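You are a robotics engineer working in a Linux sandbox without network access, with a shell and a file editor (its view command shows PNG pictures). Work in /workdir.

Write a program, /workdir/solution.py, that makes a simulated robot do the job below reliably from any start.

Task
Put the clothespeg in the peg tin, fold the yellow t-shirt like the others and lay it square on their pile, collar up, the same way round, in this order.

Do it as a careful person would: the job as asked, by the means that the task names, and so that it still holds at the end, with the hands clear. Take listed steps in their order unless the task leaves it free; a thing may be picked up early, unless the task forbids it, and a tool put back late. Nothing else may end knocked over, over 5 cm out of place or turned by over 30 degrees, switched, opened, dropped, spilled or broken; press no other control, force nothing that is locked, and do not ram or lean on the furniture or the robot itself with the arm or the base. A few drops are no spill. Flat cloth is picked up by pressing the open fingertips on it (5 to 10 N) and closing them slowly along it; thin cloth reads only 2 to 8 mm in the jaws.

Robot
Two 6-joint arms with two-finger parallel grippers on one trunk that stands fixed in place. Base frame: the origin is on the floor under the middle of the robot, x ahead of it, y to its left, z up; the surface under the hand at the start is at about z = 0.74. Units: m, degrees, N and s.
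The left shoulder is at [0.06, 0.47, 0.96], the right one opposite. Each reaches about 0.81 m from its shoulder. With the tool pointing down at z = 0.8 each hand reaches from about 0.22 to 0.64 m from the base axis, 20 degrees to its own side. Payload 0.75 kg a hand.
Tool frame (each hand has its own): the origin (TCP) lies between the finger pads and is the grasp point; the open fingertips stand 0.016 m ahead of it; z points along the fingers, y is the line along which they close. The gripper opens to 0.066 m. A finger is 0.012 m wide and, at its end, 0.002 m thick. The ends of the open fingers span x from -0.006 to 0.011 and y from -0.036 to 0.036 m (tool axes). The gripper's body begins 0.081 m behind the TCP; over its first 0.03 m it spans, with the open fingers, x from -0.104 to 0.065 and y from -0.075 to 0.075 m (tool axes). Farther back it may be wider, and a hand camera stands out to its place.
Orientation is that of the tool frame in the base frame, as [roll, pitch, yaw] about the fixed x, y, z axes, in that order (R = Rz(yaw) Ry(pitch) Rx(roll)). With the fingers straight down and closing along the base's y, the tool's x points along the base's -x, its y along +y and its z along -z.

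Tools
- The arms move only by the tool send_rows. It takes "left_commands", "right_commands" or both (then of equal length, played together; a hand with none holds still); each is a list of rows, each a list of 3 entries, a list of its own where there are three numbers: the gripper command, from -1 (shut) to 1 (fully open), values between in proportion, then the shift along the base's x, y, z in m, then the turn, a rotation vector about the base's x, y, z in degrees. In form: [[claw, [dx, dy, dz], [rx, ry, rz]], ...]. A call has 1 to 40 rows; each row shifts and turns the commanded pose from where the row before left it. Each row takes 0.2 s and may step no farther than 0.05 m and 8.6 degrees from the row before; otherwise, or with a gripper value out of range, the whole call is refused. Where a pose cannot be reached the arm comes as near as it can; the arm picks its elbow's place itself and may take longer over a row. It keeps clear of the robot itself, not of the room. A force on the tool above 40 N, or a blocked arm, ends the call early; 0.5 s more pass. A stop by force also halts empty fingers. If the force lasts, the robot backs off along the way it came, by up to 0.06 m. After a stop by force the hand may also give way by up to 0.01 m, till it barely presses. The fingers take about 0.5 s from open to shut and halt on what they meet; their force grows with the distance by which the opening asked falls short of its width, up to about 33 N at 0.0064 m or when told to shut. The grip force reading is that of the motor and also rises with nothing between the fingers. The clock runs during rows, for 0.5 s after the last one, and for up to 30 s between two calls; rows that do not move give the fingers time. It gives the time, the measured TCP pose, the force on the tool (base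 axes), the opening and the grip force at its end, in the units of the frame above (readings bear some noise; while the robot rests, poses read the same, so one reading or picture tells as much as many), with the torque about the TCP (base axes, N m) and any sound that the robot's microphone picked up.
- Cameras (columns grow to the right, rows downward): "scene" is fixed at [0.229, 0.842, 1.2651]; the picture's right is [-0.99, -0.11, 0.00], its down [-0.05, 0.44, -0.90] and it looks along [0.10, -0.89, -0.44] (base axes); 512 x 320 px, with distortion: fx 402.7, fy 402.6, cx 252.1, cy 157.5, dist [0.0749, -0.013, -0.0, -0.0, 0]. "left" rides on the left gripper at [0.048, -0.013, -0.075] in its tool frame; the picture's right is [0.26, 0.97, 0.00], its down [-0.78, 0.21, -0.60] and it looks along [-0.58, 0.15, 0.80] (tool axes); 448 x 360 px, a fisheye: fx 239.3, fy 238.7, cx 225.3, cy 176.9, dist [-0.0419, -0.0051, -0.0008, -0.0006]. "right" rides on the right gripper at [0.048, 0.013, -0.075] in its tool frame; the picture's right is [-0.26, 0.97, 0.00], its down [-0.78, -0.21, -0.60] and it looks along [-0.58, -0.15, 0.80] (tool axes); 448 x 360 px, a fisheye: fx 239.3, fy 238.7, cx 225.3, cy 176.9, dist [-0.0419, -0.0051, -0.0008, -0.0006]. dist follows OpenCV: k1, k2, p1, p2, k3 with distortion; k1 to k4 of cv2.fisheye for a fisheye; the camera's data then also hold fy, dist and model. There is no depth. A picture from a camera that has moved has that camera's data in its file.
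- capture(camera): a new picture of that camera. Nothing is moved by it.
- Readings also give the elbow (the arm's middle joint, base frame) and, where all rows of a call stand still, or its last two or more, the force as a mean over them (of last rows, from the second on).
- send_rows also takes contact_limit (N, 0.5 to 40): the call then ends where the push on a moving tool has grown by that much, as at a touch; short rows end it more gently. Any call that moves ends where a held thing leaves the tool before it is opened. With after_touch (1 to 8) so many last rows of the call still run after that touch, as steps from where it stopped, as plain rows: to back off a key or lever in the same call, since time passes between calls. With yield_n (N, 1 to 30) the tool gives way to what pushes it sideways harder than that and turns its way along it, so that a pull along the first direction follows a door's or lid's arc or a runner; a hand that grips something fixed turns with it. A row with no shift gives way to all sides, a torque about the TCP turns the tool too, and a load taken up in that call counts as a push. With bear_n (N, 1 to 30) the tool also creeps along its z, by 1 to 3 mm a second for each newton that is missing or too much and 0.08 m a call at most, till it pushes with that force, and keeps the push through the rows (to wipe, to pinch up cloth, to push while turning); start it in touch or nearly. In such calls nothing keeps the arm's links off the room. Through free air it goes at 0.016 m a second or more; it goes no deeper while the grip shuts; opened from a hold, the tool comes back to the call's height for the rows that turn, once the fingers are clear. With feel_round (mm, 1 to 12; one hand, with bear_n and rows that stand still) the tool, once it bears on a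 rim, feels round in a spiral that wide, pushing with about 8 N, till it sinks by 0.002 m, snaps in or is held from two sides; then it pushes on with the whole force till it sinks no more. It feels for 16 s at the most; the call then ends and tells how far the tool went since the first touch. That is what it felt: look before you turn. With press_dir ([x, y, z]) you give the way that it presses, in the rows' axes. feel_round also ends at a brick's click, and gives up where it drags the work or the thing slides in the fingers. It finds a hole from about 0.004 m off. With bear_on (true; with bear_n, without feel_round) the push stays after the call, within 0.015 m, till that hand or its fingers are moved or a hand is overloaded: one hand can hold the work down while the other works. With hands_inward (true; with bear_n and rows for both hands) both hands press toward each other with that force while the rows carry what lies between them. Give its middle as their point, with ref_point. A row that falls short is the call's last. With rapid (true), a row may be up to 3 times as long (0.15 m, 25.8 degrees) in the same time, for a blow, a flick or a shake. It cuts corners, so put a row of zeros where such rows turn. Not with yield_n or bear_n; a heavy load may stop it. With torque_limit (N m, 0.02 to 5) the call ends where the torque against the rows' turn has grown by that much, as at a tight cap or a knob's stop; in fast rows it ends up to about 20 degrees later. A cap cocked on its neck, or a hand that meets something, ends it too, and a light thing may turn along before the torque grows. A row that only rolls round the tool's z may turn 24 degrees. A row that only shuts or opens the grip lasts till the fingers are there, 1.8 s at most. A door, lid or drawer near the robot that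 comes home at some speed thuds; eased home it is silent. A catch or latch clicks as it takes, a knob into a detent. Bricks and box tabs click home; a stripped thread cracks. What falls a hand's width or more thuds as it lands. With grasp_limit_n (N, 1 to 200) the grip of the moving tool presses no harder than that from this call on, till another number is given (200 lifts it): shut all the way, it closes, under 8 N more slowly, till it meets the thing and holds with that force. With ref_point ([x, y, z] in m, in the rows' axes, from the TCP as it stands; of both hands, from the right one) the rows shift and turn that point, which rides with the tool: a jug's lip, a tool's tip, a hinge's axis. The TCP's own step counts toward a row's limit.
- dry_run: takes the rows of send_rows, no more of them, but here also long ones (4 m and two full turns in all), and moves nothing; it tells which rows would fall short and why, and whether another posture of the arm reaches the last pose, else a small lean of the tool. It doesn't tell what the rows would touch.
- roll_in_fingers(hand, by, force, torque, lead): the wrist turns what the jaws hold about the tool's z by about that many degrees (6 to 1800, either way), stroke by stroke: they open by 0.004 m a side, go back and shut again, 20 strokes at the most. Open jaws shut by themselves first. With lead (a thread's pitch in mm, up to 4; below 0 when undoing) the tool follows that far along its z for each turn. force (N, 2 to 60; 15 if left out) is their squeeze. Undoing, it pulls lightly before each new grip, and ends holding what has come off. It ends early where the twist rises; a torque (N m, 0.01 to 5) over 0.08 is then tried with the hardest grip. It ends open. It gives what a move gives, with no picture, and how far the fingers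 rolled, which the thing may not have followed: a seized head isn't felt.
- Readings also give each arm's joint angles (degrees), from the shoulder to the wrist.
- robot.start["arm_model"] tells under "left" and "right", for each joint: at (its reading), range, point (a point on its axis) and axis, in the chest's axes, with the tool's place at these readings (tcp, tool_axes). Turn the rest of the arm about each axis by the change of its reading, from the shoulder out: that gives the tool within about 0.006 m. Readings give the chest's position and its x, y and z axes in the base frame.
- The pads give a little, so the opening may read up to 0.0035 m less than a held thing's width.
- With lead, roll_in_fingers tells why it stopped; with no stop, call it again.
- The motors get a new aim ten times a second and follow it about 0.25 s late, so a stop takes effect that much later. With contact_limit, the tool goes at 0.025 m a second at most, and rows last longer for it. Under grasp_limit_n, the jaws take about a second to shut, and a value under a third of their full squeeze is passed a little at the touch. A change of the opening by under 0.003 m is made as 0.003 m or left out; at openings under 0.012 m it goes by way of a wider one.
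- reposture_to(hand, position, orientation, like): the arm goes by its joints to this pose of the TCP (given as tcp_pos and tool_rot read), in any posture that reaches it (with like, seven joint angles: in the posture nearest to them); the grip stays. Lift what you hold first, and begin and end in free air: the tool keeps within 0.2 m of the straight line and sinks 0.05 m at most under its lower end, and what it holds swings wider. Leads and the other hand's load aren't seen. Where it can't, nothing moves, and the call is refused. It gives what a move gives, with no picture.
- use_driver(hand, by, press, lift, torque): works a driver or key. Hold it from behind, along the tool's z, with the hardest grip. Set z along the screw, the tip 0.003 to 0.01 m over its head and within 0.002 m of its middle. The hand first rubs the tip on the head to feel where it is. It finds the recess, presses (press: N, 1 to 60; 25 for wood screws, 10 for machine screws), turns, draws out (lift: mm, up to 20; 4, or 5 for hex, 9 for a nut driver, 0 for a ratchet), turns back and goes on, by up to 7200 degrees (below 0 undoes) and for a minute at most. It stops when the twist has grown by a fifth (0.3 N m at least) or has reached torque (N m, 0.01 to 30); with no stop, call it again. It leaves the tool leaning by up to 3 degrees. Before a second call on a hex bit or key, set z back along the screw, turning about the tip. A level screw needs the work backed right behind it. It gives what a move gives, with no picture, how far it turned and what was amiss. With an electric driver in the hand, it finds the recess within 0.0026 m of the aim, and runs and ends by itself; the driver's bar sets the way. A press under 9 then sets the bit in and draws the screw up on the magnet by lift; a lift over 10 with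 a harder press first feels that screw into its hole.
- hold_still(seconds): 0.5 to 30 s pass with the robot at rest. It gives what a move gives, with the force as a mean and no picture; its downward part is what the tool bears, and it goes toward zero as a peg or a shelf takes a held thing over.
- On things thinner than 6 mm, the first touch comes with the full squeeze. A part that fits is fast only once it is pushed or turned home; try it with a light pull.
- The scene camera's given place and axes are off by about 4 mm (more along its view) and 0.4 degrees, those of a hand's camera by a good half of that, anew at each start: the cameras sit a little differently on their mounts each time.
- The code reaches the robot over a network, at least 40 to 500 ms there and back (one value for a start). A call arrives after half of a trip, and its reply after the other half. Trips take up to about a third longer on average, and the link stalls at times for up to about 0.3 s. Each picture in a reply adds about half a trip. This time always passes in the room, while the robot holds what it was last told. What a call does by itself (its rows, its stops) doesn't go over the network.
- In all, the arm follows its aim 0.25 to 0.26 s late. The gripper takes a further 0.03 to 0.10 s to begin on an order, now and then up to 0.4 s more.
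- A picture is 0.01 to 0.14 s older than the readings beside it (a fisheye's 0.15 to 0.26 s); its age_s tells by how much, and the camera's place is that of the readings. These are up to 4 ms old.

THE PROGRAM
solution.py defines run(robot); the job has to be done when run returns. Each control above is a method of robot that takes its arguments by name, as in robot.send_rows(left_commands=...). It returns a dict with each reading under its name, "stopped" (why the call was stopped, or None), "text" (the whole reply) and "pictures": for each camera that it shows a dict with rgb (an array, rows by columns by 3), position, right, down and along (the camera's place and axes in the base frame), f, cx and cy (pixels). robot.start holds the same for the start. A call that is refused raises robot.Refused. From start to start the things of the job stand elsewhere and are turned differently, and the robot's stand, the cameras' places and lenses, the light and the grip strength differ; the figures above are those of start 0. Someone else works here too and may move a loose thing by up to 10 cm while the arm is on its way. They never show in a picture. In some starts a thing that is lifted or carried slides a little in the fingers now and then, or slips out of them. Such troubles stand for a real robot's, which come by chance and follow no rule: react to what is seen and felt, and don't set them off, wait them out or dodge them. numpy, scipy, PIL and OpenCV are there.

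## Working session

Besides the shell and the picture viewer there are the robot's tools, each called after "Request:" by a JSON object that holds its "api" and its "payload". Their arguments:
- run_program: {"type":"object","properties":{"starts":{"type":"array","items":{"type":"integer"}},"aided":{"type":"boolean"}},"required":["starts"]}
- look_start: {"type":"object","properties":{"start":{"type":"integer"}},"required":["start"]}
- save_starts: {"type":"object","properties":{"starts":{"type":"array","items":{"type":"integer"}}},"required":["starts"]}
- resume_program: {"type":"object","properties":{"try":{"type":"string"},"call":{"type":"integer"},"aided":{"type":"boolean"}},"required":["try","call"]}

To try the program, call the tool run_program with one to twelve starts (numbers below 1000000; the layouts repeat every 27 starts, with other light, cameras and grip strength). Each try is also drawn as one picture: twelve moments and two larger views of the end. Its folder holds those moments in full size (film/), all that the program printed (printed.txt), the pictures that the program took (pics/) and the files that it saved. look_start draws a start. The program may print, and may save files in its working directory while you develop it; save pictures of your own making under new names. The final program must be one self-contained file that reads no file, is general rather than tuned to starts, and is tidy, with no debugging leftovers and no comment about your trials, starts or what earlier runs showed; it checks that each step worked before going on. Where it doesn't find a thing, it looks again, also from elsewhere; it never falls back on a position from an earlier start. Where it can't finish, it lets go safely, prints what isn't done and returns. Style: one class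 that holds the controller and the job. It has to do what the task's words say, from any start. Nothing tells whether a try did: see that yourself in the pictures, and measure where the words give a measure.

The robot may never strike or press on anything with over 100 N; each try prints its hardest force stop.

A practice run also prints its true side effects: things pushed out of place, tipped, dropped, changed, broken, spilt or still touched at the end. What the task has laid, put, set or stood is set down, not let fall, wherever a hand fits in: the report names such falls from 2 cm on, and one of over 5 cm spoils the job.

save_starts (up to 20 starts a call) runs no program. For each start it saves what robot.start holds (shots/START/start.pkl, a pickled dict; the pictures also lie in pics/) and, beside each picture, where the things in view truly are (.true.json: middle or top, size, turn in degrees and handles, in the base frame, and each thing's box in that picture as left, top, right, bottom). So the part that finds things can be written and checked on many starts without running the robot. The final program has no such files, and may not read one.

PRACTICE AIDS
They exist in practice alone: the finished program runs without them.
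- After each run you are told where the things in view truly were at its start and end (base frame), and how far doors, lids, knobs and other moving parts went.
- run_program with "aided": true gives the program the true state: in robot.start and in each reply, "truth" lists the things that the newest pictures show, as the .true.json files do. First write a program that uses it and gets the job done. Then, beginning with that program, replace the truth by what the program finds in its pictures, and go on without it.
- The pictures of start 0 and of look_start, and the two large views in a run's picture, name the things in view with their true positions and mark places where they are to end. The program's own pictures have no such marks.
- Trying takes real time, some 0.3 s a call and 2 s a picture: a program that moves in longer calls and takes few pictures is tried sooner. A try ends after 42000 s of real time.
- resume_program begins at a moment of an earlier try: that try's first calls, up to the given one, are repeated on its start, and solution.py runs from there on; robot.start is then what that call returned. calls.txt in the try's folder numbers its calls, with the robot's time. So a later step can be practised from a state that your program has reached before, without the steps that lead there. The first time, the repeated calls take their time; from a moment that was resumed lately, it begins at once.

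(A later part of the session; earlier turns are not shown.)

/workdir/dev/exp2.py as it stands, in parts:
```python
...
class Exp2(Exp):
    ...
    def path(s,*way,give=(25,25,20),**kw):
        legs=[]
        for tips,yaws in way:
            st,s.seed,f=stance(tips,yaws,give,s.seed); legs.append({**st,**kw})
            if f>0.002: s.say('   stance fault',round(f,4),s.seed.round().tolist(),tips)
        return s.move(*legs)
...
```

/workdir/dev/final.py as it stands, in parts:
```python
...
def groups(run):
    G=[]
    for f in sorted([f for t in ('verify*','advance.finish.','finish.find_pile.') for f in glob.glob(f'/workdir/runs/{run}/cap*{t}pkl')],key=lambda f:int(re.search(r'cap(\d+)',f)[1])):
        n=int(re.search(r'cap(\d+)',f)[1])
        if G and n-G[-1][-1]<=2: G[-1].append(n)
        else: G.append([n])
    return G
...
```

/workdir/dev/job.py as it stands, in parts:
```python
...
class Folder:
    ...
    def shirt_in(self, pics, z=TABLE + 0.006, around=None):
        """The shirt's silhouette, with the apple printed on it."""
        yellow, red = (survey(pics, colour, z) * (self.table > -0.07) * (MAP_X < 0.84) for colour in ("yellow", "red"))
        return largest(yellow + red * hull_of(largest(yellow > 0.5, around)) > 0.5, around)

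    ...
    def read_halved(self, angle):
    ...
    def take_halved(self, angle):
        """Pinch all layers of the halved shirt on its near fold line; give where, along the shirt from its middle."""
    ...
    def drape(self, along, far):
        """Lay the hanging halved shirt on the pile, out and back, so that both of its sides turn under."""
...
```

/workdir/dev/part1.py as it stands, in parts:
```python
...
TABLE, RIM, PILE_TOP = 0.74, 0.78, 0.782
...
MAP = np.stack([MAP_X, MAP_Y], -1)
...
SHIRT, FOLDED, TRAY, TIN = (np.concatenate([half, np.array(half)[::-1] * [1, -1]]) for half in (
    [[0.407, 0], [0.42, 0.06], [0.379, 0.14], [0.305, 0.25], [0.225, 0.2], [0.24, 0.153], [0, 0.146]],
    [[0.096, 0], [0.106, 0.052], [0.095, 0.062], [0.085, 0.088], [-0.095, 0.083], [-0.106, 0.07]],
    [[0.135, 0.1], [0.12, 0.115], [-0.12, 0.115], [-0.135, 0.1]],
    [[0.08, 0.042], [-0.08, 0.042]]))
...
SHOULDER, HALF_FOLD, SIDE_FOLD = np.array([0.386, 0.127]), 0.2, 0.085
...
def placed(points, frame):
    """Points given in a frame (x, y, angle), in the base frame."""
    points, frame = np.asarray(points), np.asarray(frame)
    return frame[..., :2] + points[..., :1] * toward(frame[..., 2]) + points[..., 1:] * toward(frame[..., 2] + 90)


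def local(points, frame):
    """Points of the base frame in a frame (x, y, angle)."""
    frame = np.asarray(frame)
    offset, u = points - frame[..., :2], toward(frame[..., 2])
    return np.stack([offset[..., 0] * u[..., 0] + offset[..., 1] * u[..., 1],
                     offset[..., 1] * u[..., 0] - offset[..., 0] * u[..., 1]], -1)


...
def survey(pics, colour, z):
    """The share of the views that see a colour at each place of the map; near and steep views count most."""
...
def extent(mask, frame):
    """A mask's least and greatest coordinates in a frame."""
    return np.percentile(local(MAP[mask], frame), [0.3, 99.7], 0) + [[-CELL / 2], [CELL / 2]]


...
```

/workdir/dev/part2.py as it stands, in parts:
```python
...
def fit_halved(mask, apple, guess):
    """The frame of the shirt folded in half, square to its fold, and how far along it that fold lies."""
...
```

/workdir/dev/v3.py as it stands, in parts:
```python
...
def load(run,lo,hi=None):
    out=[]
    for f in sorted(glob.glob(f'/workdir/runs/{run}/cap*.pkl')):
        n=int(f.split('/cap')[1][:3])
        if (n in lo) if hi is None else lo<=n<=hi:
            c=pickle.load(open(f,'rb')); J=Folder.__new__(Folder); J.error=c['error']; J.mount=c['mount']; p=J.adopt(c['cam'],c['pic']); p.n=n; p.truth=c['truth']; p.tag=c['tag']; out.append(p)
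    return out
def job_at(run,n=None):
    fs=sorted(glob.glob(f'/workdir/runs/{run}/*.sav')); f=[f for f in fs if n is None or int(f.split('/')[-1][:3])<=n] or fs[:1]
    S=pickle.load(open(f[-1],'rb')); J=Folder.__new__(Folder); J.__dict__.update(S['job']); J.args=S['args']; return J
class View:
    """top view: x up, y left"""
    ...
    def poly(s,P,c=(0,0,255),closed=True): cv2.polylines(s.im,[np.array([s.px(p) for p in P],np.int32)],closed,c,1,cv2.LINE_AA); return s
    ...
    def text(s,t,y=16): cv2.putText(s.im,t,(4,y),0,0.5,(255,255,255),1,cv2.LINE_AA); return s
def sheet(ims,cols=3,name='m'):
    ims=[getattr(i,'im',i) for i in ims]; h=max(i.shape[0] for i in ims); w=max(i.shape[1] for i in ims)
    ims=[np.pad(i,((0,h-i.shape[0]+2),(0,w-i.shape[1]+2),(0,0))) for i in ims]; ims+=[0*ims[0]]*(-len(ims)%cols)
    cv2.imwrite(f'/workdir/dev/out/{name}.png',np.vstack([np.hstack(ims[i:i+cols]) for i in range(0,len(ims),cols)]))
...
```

View /workdir/dev/out/m.png

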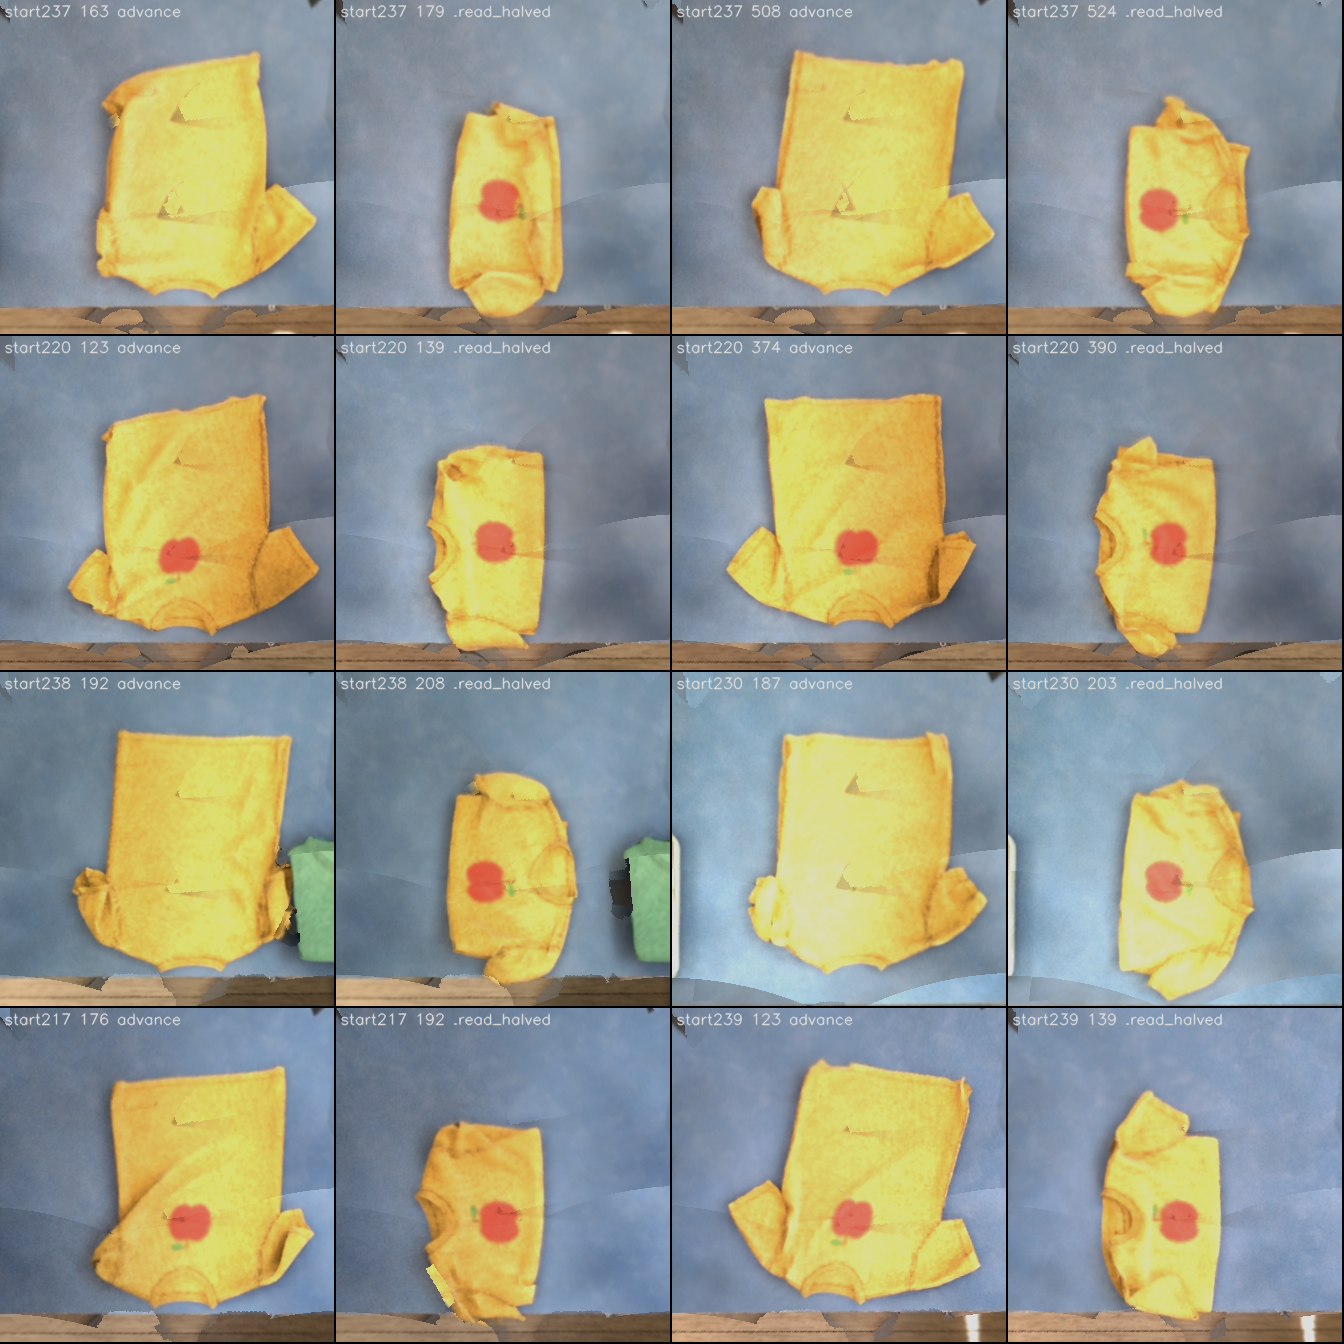

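```bash
cd /workdir/dev; cat > flaps.py <<'E'
"""halved shirt's side flaps against the bundle's sides"""
from final import *
import os
ims=[]
for d in sorted(sum([glob.glob('/workdir/runs/%s_start*'%r) for r in sys.argv[1:]],[])):
    run=os.path.basename(d); G=groups(run)
    for f in sorted(glob.glob(d+'/*drape.sav')):
        n0=int(os.path.basename(f)[:3]); ns=[g for g in G if n0<g[0]<n0+30]
        if not ns: continue
        J=job_at(run,n0); along,far=J.args; fr=J.things['pile'].frame; ang=-90*far
        caps=sorted(int(re.search(r'cap(\d+)',c)[1]) for c in glob.glob(d+'/cap*take_halved.read_halved.pkl')); caps=[c for c in caps if c<n0][-5:]
        H=load(run,caps); mask=J.shirt_in(H,TABLE+0.01); apple=mask&(survey(H,'red',TABLE+0.012)>0.5); frame,fold=fit_halved(mask,MAP[apple].mean(0),ang)
        Q=local(MAP[mask],frame)*[1,far]; o=''
        for a in (fold+0.012,fold+0.03,0.29,0.35):
            q=Q[abs(Q[:,0]-a)<0.006,1]; o+=' [%4.0f %4.0f]'%(q.min()*1e3-2,q.max()*1e3+2) if len(q) else ' -'
        ap=local(MAP[apple].mean(0),frame)*[1,far]
        P=load(run,ns[0]); m=J.shirt_in(P,PILE_TOP+0.015,fr[:2]); B=local(MAP[m],fr)*[1,far]; e=extent(m,fr); o2=''
        for a in (-0.085,-0.04,0.02,0.065):
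            q=B[abs(B[:,0]-e[:,0].mean()-a)<0.006,1]; o2+=' [%4.0f %4.0f]'%(q.min()*1e3-2,q.max()*1e3+2) if len(q) else ' -'
        ap2=local(MAP[m&(survey(P,'red',PILE_TOP+0.028)>0.5)].mean(0),fr)*[1,far]
        print(run[:3],run[9:].rjust(3),'%+d fold %3.0f apple %3.0f %3.0f'%(far,fold*1e3,*ap*1e3),o,' ->',o2,'apple %3.0f'%(ap2[1]*1e3),flush=True)
        for pics,z,F in ((H,TABLE+0.01,np.r_[placed([0.31,0],frame),frame[2]]),(P,PILE_TOP+0.018,fr)):
            w=0.22 if pics is H else 0.13
            V=View(pics,z,xr=(-0.135,0.135),yr=(-w,w),res=0.0016,frame=F); V.im=(V.im/1.15).astype(np.uint8)
            if pics is H: V.poly([[-0.13,-far*SIDE_FOLD],[0.13,-far*SIDE_FOLD]],(255,0,0))
            g=cv2.cvtColor(V.im,cv2.COLOR_BGR2GRAY).astype(np.float32); V.im=np.clip(V.im+2.0*(g-cv2.GaussianBlur(g,(0,0),6))[...,None],0,255).astype(np.uint8)
            if far<0: V.im=np.ascontiguousarray(V.im[:,::-1])
            if pics is H: V.text('%s %s %+d'%(run[:3],run[9:],far)); first=V.im
            else: ims.append(np.hstack([first,V.im]))
sheet(ims,3)
E
python3 flaps.py 029 030 && echo ok
```

```text
029  32 -1 fold 195 apple 271  -1  [-155  154] [-155  157] [-201  201] [-169  209]  ->  [-101   83] [-103   90] [ -99   96] [ -97   97] apple   0
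029  34 -1 fold 193 apple 265   0  [-164  156] [-164  168] [-197  187] [-190  158]  ->  [ -87   75] [ -90   84] [ -90   88] [ -91   88] apple   2
029  36 -1 fold 192 apple 268  -2  [-169  152] [-169  151] [-175  193] [-161  195]  ->  [ -97   84] [ -95   90] [ -92   93] [ -92   95] apple   1
029  37 +1 fold 193 apple 253  -1  [-156  148] [-176  148] [-194  198] [-197  171]  ->  [ -88   71] [ -99   85] [ -97   87] [ -94   87] apple   2
029  39 -1 fold 195 apple 279  -2  [-150  155] [-155  166] [-204  190] [-180  177]  ->  [ -92   77] [ -92   89] [ -88   92] [ -89   94] apple   1
029  43 -1 fold 195 apple 275  -1  [-151  161] [-160  161] [-182  186] [-164  180]  ->  [ -90   87] [ -91   89] [ -90   88] [ -90   84] apple   1
029  45 +1 fold 215 apple 281  -1  [-165  152] [-172  152] [-197  205] [-204  185]  ->  [ -85   67] [ -92   88] [ -98   93] [ -97   90] apple   5
029  65 +1 fold 196 apple 265  -0  [-171  149] [-167  158] [-173  191] [-172  180]  ->  [ -85   84] [ -94   95] [ -97   97] [ -95  100] apple   2
029  84 -1 fold 191 apple 285  -2  [-152  137] [-177  156] [-169  168] [-176  184]  ->  [ -89   76] [ -92   90] [ -90   97] [ -87   98] apple   9
029  84 -1 fold 191 apple 280  -2  [-161  160] [-162  163] [-160  205] [-169  209]  ->  [ -94   86] [ -96   92] [ -93   91] [ -98   89] apple  -2
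029  89 -1 fold 207 apple 290  -1  [-174  142] [-171  153] [-181  195] [-171  173]  ->  [ -88   76] [ -86   83] [ -84   86] [ -89   86] apple   4
030 216 -1 fold 194 apple 275  -0  [-162  167] [-163  166] [-206  194] [-181  187]  ->  [ -91   80] [ -94   88] [ -93   95] [ -87   99] apple   0
030 217 -1 fold 200 apple 279  -1  [-144  168] [-177  168] [-175  170] [-177  176]  ->  [ -93   85] [ -94   94] [ -91  100] [ -90  100] apple   3
030 220 -1 fold 212 apple 301   0  [-158  162] [-191  162] [-191  173] [-196  169]  ->  [ -93   66] [ -95   78] [ -91   83] [ -90  106] apple   4
030 220 -1 fold 206 apple 287  -1  [-151  154] [-160  157] [-202  162] [-185  183]  ->  [-100   93] [ -99   95] [ -95   98] [ -92   98] apple  -6
030 222 -1 fold 200 apple 288  -1  [-146  163] [-159  162] [-186  167] [-185  188]  ->  [ -94   83] [ -95   88] [ -89   88] [ -85   87] apple   5
030 229 -1 fold 198 apple 280  -1  [-140  136] [-148  164] [-204  204] [-184  184]  ->  [ -89   74] [ -93   79] [ -88   82] [ -91   85] apple   2
030 230 +1 fold 192 apple 264   1  [-162  155] [-165  153] [-208  184] [-185  176]  ->  [ -91   82] [ -96   88] [ -97   93] [ -95   93] apple   0
030 231 -1 fold 197 apple 276  -1  [-157  152] [-194  159] [-192  198] [-188  190]  ->  [-101   73] [-102   85] [ -98   91] [ -97   93] apple  -5
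030 235 -1 fold 187 apple 275  -2  [-159  153] [-159  158] [-186  191] [-165  179]  ->  [ -96   75] [ -94   87] [ -92   95] [ -90   98] apple  -0
030 236 -1 fold 193 apple 272  -2  [-153  159] [-182  158] [-171  213] [-156  208]  ->  [ -97   80] [ -96   84] [ -97   81] [ -94   67] apple  -1
030 237 +1 fold 215 apple 300   0  [-157  148] [-164  152] [-206  175] [-202  159]  ->  [ -90   71] [ -94   86] [ -93  108] [ -93  113] apple   0
030 237 +1 fold 198 apple 254  -1  [-134  147] [-166  150] [-196  197] [-189  163]  ->  [-100   94] [-112   99] [-106   95] [ -97   95] apple   1
030 238 +1 fold 191 apple 256   0  [-126  155] [-129  155] [-183  197] [-174  183]  ->  [-101   92] [-105   96] [-101   95] [-101   91] apple   3
030 239 -1 fold 203 apple 276  -1  [-166  151] [-178  154] [-172  200] [-161  227]  ->  [ -91   84] [ -92   91] [ -91   94] [ -87   96] apple   3
ok
```

View /workdir/dev/out/m.png

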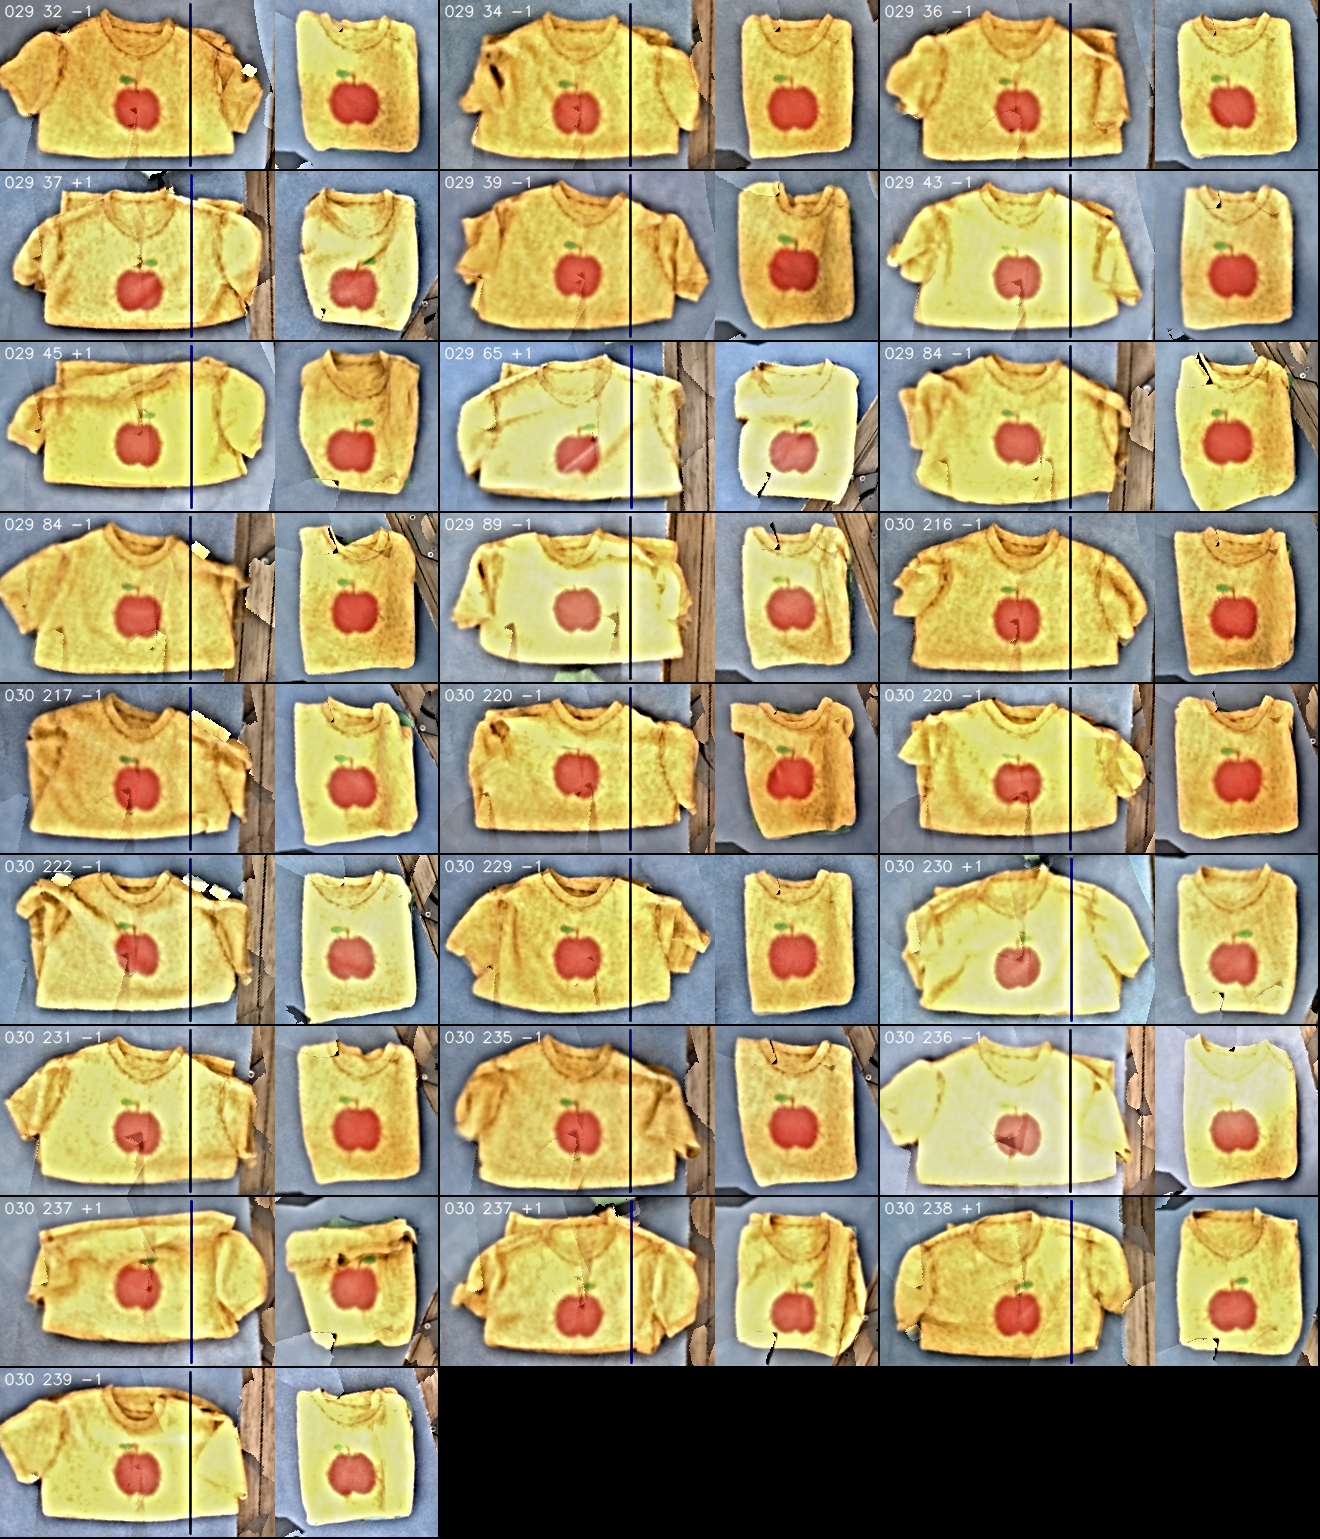

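```bash
cd /workdir/runs; grep -h 'best_push\|= pile_in\|> take_halved\|> fetch_pile' 030_start237/log.txt | cut -c1-150 | sed -n 1,90p; python3 - <<'E'
import sys,glob,os; sys.path.insert(0,'/workdir/dev')
from v3 import *
o={}
for d in sorted(glob.glob('/workdir/runs/02[6-9]_start*')+glob.glob('/workdir/runs/030_start*')):
    r=os.path.basename(d)
    try: J=job_at(r,200); k=int(r[9:])%27
    except Exception as e: continue
    if not J.homes: continue
    P=J.homes['pile']; o[k]='%2d edge %.3f pile %s ymax %.3f tin %s tray %s'%(k,J.edge,P.round(2),placed(FOLDED,P)[:,1].max(),J.things['tin'].frame.round(2),J.things['tray'].frame.round(2))
print(*[o[k] for k in sorted(o)],sep='\n')
E
```

```text
  = pile_in [0.423, -0.402, 357.602] (cpu 0.4)
   = pile_in [0.42, -0.403, 357.119] (cpu 0.1)
   > fetch_pile [<frame=[0.481, 0.388, -94.064] fold=0.216 mask=arr(220, 400) top=right>]
      best_push [('right', '[0.391, -0.492, 447.119]', '[0.398, -0.319, 424.201]'), np.float64(7.1)] (cpu 0.0)
     = pile_in [0.455, -0.24, 338.51] (cpu 0.2)
      best_push [('right', '[0.547, -0.319, 518.51]', '[0.494, -0.317, 507.051]'), np.float64(6.9)] (cpu 0.0)
     = pile_in [0.402, -0.216, 332.652] (cpu 0.2)
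      best_push [('right', '[0.399, -0.113, 602.652]', '[0.314, -0.288, 645.624]'), np.float64(8.8)] (cpu 0.0)
     = pile_in [0.376, -0.369, 376.446] (cpu 0.2)
      best_push [('right', '[0.374, -0.275, 646.446]', '[0.418, -0.398, 629.258]'), np.float64(8.3)] (cpu 0.0)
     = pile_in [0.393, -0.494, 358.642] (cpu 0.2)
      best_push [('right', '[0.366, -0.583, 448.642]', '[0.387, -0.348, 417.129]'), np.float64(6.2)] (cpu 0.0)
     = pile_in [0.46, -0.28, 329.326] (cpu 0.2)
      best_push [('right', '[0.538, -0.372, 509.326]', '[0.473, -0.358, 495.002]'), np.float64(5.3)] (cpu 0.0)
     = pile_in [0.402, -0.243, 320.677] (cpu 0.2)
      best_push [('right', '[0.34, -0.139, 320.677]', '[0.401, -0.163, 306.353]'), np.float64(4.0)] (cpu 0.0)
     = pile_in [0.44, -0.279, 314.251] (cpu 0.2)
      best_push [('right', '[0.49, -0.389, 494.251]', '[0.401, -0.333, 471.333]'), np.float64(1.7)] (cpu 0.0)
     = pile_in [0.374, -0.204, 302.113] (cpu 0.2)
      best_push [('right', '[0.314, -0.107, 302.113]', '[0.34, -0.149, 302.113]'), np.float64(4.8)] (cpu 0.0)
     = pile_in [0.402, -0.249, 304.553] (cpu 0.2)
      best_push [('right', '[0.371, -0.133, 304.553]', '[0.414, -0.164, 293.094]'), np.float64(3.8)] (cpu 0.0)
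     = pile_in [0.43, -0.292, 300.27] (cpu 0.2)
      best_push [('right', '[0.47, -0.401, 480.27]', '[0.421, -0.343, 470.243]'), np.float64(3.6)] (cpu 0.0)
     = pile_in [0.395, -0.217, 294.228] (cpu 0.2)
   > take_halved [-90]
   = pile_in [0.394, -0.217, 293.911] (cpu 0.2)
      best_push [('right', '[0.312, -0.129, 293.911]', '[0.347, -0.269, 325.424]'), np.float64(4.8)] (cpu 0.0)
    = pile_in [0.462, -0.311, 309.686] (cpu 0.1)
      best_push [('right', '[0.499, -0.215, 579.686]', '[0.382, -0.3, 611.199]'), np.float64(4.6)] (cpu 0.0)
    = pile_in [0.388, -0.406, 339.615] (cpu 0.2)
      best_push [('right', '[0.357, -0.491, 429.615]', '[0.406, -0.36, 429.615]'), np.float64(3.7)] (cpu 0.0)
    = pile_in [0.44, -0.272, 341.556] (cpu 0.2)
      best_push [('right', '[0.445, -0.179, 611.556]', '[0.394, -0.31, 630.177]'), np.float64(1.4)] (cpu 0.0)
    = pile_in [0.415, -0.409, 358.206] (cpu 0.2)
   > fetch_pile [<frame=[0.44, 0.367, -89.177] fold=0.199 mask=arr(220, 400) top=right>]
      best_push [('right', '[0.443, -0.32, 628.206]', '[0.449, -0.373, 621.044]'), np.float64(9.3)] (cpu 0.0)
     = pile_in [0.413, -0.468, 349.918] (cpu 0.1)
      best_push [('right', '[0.397, -0.557, 439.918]', '[0.404, -0.518, 439.918]'), np.float64(9.6)] (cpu 0.0)
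     = pile_in [0.421, -0.419, 352.627] (cpu 0.2)
      best_push [('right', '[0.385, -0.505, 442.627]', '[0.397, -0.365, 424.006]'), np.float64(8.8)] (cpu 0.0)
     = pile_in [0.452, -0.29, 335.617] (cpu 0.1)
      best_push [('right', '[0.54, -0.373, 515.617]', '[0.487, -0.369, 504.157]'), np.float64(8.4)] (cpu 0.0)
     = pile_in [0.401, -0.266, 327.711] (cpu 0.2)
      best_push [('right', '[0.395, -0.368, 417.711]', '[0.433, -0.332, 429.17]'), np.float64(10.8)] (cpu 0.0)
     = pile_in [0.401, -0.264, 327.613] (cpu 0.2)
      best_push [('right', '[0.407, -0.162, 597.613]', '[0.305, -0.355, 646.314]'), np.float64(11.9)] (cpu 0.0)
     = pile_in [0.37, -0.437, 374.847] (cpu 0.1)
      best_push [('right', '[0.347, -0.35, 644.847]', '[0.378, -0.466, 644.847]'), np.float64(10.8)] (cpu 0.0)
     = pile_in [0.403, -0.553, 373.401] (cpu 0.2)
      best_push [('right', '[0.4, -0.647, 463.401]', '[0.378, -0.329, 420.429]'), np.float64(8.9)] (cpu 0.0)
     = pile_in [0.447, -0.258, 331.424] (cpu 0.1)
      best_push [('right', '[0.528, -0.348, 511.424]', '[0.476, -0.339, 499.964]'), np.float64(7.9)] (cpu 0.0)
     = pile_in [0.396, -0.229, 323.95] (cpu 0.2)
      best_push [('right', '[0.408, -0.127, 593.95]', '[0.292, -0.34, 648.381]'), np.float64(13.8)] (cpu 0.0)
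     = pile_in [0.358, -0.421, 376.477] (cpu 0.3)
      best_push [('right', '[0.332, -0.334, 646.477]', '[0.375, -0.478, 646.477]'), np.float64(11.9)] (cpu 0.0)
     = pile_in [0.404, -0.565, 374.881] (cpu 0.2)
      best_push [('right', '[0.379, -0.664, 464.881]', '[0.335, -0.554, 439.098]'), np.float64(9.1)] (cpu 0.0)
     = pile_in [0.401, -0.466, 350.062] (cpu 0.2)
      best_push [('right', '[0.361, -0.55, 440.062]', '[0.389, -0.38, 417.144]'), np.float64(8.7)] (cpu 0.0)
     = pile_in [0.461, -0.314, 328.782] (cpu 0.2)
      best_push [('right', '[0.529, -0.25, 598.782]', '[0.512, -0.29, 593.052]'), np.float64(8.8)] (cpu 0.0)
     = pile_in [0.432, -0.358, 321.227] (cpu 0.2)
      best_push [('right', '[0.527, -0.319, 591.227]', '[0.505, -0.367, 579.768]'), np.float64(8.4)] (cpu 0.0)
     = pile_in [0.397, -0.398, 308.403] (cpu 0.2)
      best_push [('right', '[0.357, -0.284, 308.403]', '[0.449, -0.358, 282.619]'), np.float64(6.6)] (cpu 0.0)
     = pile_in [0.441, -0.477, 289.763] (cpu 0.2)
      best_push [('right', '[0.442, -0.598, 469.763]', '[0.371, -0.472, 438.25]'), np.float64(5.1)] (cpu 0.0)
     = pile_in [0.414, -0.352, 271.152] (cpu 0.2)
      best_push [('right', '[0.436, -0.466, 451.152]', '[0.444, -0.293, 474.071]'), np.float64(4.4)] (cpu 0.0)
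     = pile_in [0.381, -0.193, 294.904] (cpu 0.2)
   > take_halved [-90]
      best_push [('right', '[0.314, -0.098, 294.904]', '[0.327, -0.151, 302.066]'), np.float64(6.1)] (cpu 0.0)
     = pile_in [0.399, -0.249, 296.795] (cpu 0.3)
      best_push [('right', '[0.312, -0.165, 296.795]', '[0.348, -0.291, 325.443]'), np.float64(5.2)] (cpu 0.0)
     = pile_in [0.472, -0.329, 312.526] (cpu 0.3)
      best_push [('right', '[0.505, -0.232, 582.526]', '[0.392, -0.321, 614.038]'), np.float64(4.5)] (cpu 0.0)
     = pile_in [0.407, -0.432, 339.652] (cpu 0.2)
      best_push [('right', '[0.422, -0.533, 429.652]', '[0.446, -0.501, 438.247]'), np.float64(1.5)] (cpu 0.0)
     = pile_in [0.416, -0.401, 347.876] (cpu 0.4)
    = pile_in [0.417, -0.4, 348.119] (cpu 0.3)
 0 edge 0.224 pile [ 0.42 -0.34 -0.06] ymax -0.248 tin [ 0.69 -0.3  80.31] tray [0.43 0.59 2.59]
 1 edge 0.272 pile [  0.45  -0.41 334.61] ymax -0.296 tin [ 0.72 -0.4  85.25] tray [0.49 0.53 0.02]
 2 edge 0.216 pile [ 0.37 -0.29 16.15] ymax -0.177 tin [ 6.4000e-01 -2.1000e-01  3.0213e+02] tray [0.4  0.69 4.54]
 3 edge 0.328 pile [ 0.46 -0.49  3.7 ] ymax -0.394 tin [  0.71  -0.35 108.57] tray [ 0.56  0.47 -1.32]
 4 edge 0.272 pile [  0.41  -0.42 360.55] ymax -0.326 tin [  0.65  -0.36 251.55] tray [ 0.47  0.53 -0.27]
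 5 edge 0.220 pile [ 0.42 -0.38  7.64] ymax -0.278 tin [ 0.68 -0.39 62.32] tray [ 0.41  0.48 -0.56]
 6 edge 0.272 pile [ 4.2000e-01 -2.5000e-01  3.5739e+02] ymax -0.167 tin [  0.69  -0.22 114.35] tray [0.46 0.64 5.75]
 7 edge 0.268 pile [ 0.41 -0.42 -0.22] ymax -0.337 tin [  0.64  -0.36 -84.5 ] tray [ 0.46  0.53 -0.57]
 8 edge 0.380 pile [ 5.2000e-01 -3.2000e-01  3.6032e+02] ymax -0.233 tin [  0.75  -0.3  111.97] tray [0.57 0.64 2.47]
 9 edge 0.224 pile [ 0.41 -0.46  5.08] ymax -0.361 tin [  0.65  -0.47 249.73] tray [0.42 0.48 0.31]
10 edge 0.276 pile [ 0.48 -0.31 32.66] ymax -0.190 tin [  0.73  -0.38 112.9 ] tray [ 0.44  0.52 -1.24]
11 edge 0.324 pile [  0.47  -0.48 352.62] ymax -0.390 tin [ 0.71 -0.43 80.83] tray [ 0.54  0.48 -0.26]
12 edge 0.224 pile [ 0.37 -0.46  4.54] ymax -0.364 tin [  0.63  -0.49 232.97] tray [0.41 0.48 0.33]
13 edge 0.220 pile [ 0.39 -0.4   4.82] ymax -0.308 tin [  0.65  -0.26 116.05] tray [0.42 0.59 1.51]
14 edge 0.224 pile [ 0.42 -0.44 13.31] ymax -0.332 tin [  0.66  -0.42 243.85] tray [ 0.4   0.48 -1.16]
15 edge 0.276 pile [ 0.44 -0.31 12.03] ymax -0.208 tin [  0.7   -0.39 257.92] tray [ 0.48  0.53 -1.14]
16 edge 0.220 pile [ 0.4  -0.45 13.14] ymax -0.349 tin [  0.68  -0.39 252.97] tray [ 0.44  0.49 -0.59]
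17 edge 0.268 pile [ 0.4  -0.27 -1.05] ymax -0.187 tin [  0.65  -0.36 114.97] tray [0.43 0.63 5.21]
18 edge 0.220 pile [ 3.9000e-01 -3.3000e-01  3.4746e+02] ymax -0.232 tin [ 6.8000e-01 -2.4000e-01  2.7273e+02] tray [0.4  0.59 2.98]
19 edge 0.272 pile [ 0.43 -0.34 17.47] ymax -0.231 tin [ 0.7  -0.42 86.68] tray [0.45 0.54 0.21]
20 edge 0.264 pile [ 0.43 -0.24  5.21] ymax -0.147 tin [  0.68  -0.21 129.07] tray [0.46 0.64 4.19]
21 edge 0.268 pile [  0.42  -0.4  357.12] ymax -0.315 tin [  0.67  -0.38 229.66] tray [ 0.45  0.53 -0.85]
22 edge 0.272 pile [ 0.41 -0.23  3.3 ] ymax -0.140 tin [  0.67  -0.35 237.97] tray [0.44 0.64 3.53]
23 edge 0.272 pile [ 0.42 -0.44 -3.83] ymax -0.350 tin [ 0.69 -0.39 51.94] tray [0.46 0.53 0.08]
```

```bash
cd /workdir/runs; for r in 029_start* 030_start*; do echo -n "$r: "; grep -h '> lay_flat\|> halve' $r/log.txt | sed -E 's/.*> (lay_flat|halve).*order=(-?1) span=[0-9.]+>(.*)\]/\1 \2\3/' | tr '\n' ';'; echo; done; grep -h -A12 '> halve' 030_start238/log.txt | cut -c1-260
```

```text
029_start32: lay_flat -1;halve -1 90 0.006;
029_start34: lay_flat -1;lay_flat -1;halve -1 90 0.006;
029_start36: lay_flat -1;halve -1 90 0.006;
029_start37: lay_flat -1;halve -1 -90 0.014;
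029_start39: lay_flat -1;lay_flat -1;halve -1 90 0.006;
029_start43: lay_flat -1;lay_flat -1;halve -1 90 0.006;
029_start44: lay_flat -1;halve -1 90 0.006;
029_start45: lay_flat -1;lay_flat -1;halve -1 -90 0.014;
029_start56: lay_flat -1;halve -1 -90 0.014;
029_start65: lay_flat -1;halve -1 -90 0.014;
029_start84: lay_flat -1;halve -1 90 0.006;lay_flat -1;halve -1 90 0.006;
029_start89: lay_flat -1;lay_flat -1;lay_flat -1;lay_flat -1;halve -1 90 0.006;
030_start216: lay_flat -1;halve -1 90 0.006;
030_start217: lay_flat -1;lay_flat -1;lay_flat -1;halve -1 90 0.006;
030_start220: lay_flat -1;halve -1 90 0.006;lay_flat -1;halve -1 90 0.006;
030_start222: lay_flat -1;halve -1 90 0.006;
030_start229: lay_flat -1;lay_flat -1;halve -1 90 0.006;
030_start230: lay_flat -1;halve -1 -90 0.014;
030_start231: lay_flat -1;lay_flat -1;halve -1 90 0.006;
030_start235: lay_flat -1;lay_flat -1;halve -1 90 0.006;
030_start236: lay_flat -1;lay_flat -1;lay_flat -1;halve -1 90 0.006;
030_start237: lay_flat -1;lay_flat -1;halve -1 -90 0.014;lay_flat -1;halve -1 -90 0.014;
030_start238: lay_flat -1;halve -1 -90 0.014;
030_start239: lay_flat -1;halve -1 90 0.006;
  > halve [<cost=1.553 spots={left:[0.327, 0.162] right:[0.341, -0.092]} yaws={left:93.172 right:93.172} order=-1 span=0.259> -90 0.014]
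   > pinch [{left:[0.327, 0.162] right:[0.341, -0.092]} {left:93.172 right:93.172} 0.036]
#198 halve.pinch [320.4 s,18 rows,real 21/5802]  | l [0.327,0.162,0.801] e[2,2,5] lean 1 F[0,1,1] w36.0 | r [0.341,-0.092,0.801] e[1,-3,4] lean 1 F[0,0,1] w36.0
#199 halve.pinch [322.6 s,5 rows,real 63/5865]  | l [0.323,0.163,0.747] e[5,-2,11] lean 1 F[-1,2,13] w4.2 | r [0.339,-0.091,0.747] e[6,-1,11] lean 1 F[1,-1,12] w2.9
#200 halve.pinch [324.0 s,1 rows,real 46/5911]  | l [0.323,0.163,0.792] e[-1,3,-5] lean 1 F[2,-2,-3] w2.4 | r [0.339,-0.091,0.792] e[-2,-7,-11] lean 2 F[1,2,-1] w2.9
   > hoist [{left:[0.58, 0.006, 1.17] right:[0.32, 0.006, 1.17]}]
#201 halve.hoist [328.6 s,18 rows,real 131/6042]  | l [0.567,0.014,1.177] e[2,-2,-11] lean 61 F[-6,6,-2] w2.2 | r [0.315,-0.0,1.184] e[7,5,-17] lean 27 F[2,4,1] w2.9
#202 advance.halve [329.8 s,2 rows,real 30/6073]  | l [0.569,-0.029,1.148] e[3,-1,-3] lean 66 F[-1,0,2] w2.2 | r [0.317,-0.042,1.157] e[2,2,-3] lean 15 F[-4,-6,-5] w2.9
#203 advance.halve [333.1 s,11 rows,real 78/6151]  | l [0.577,0.181,0.98] e[-1,-1,-4] lean 10 F[-8,5,-2] w2.2 | r [0.316,0.171,0.976] e[2,-4,-9] lean 37 F[-3,-11,-2] w2.7
#204 advance.halve [334.1 s,1 rows,real 23/6174]  | l [0.577,0.2,0.966] e[0,-2,-3] lean 7 F[-6,3,-1] w2.2 | r [0.316,0.189,0.967] e[5,-3,-4] lean 42 F[0,-2,1] w2.7
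#205 advance.halve [336.8 s,9 rows,real 59/6232]  | l [0.573,0.011,0.778] e[-2,6,-7] lean 28 F[-6,7,2] w2.2 | r [0.32,0.007,0.78] e[-2,-5,-11] lean 2 F[3,5,-2] w2.7
#206 advance.halve [339.2 s,3 rows,real 61/6294]  | l [0.573,0.011,0.858] e[-2,7,-28] lean 27 F[1,0,-2] w30.2 | r [0.32,0.007,0.86] e[-3,-8,-18] lean 3 F[0,-1,-2] w29.8
  > finish [-90]
```

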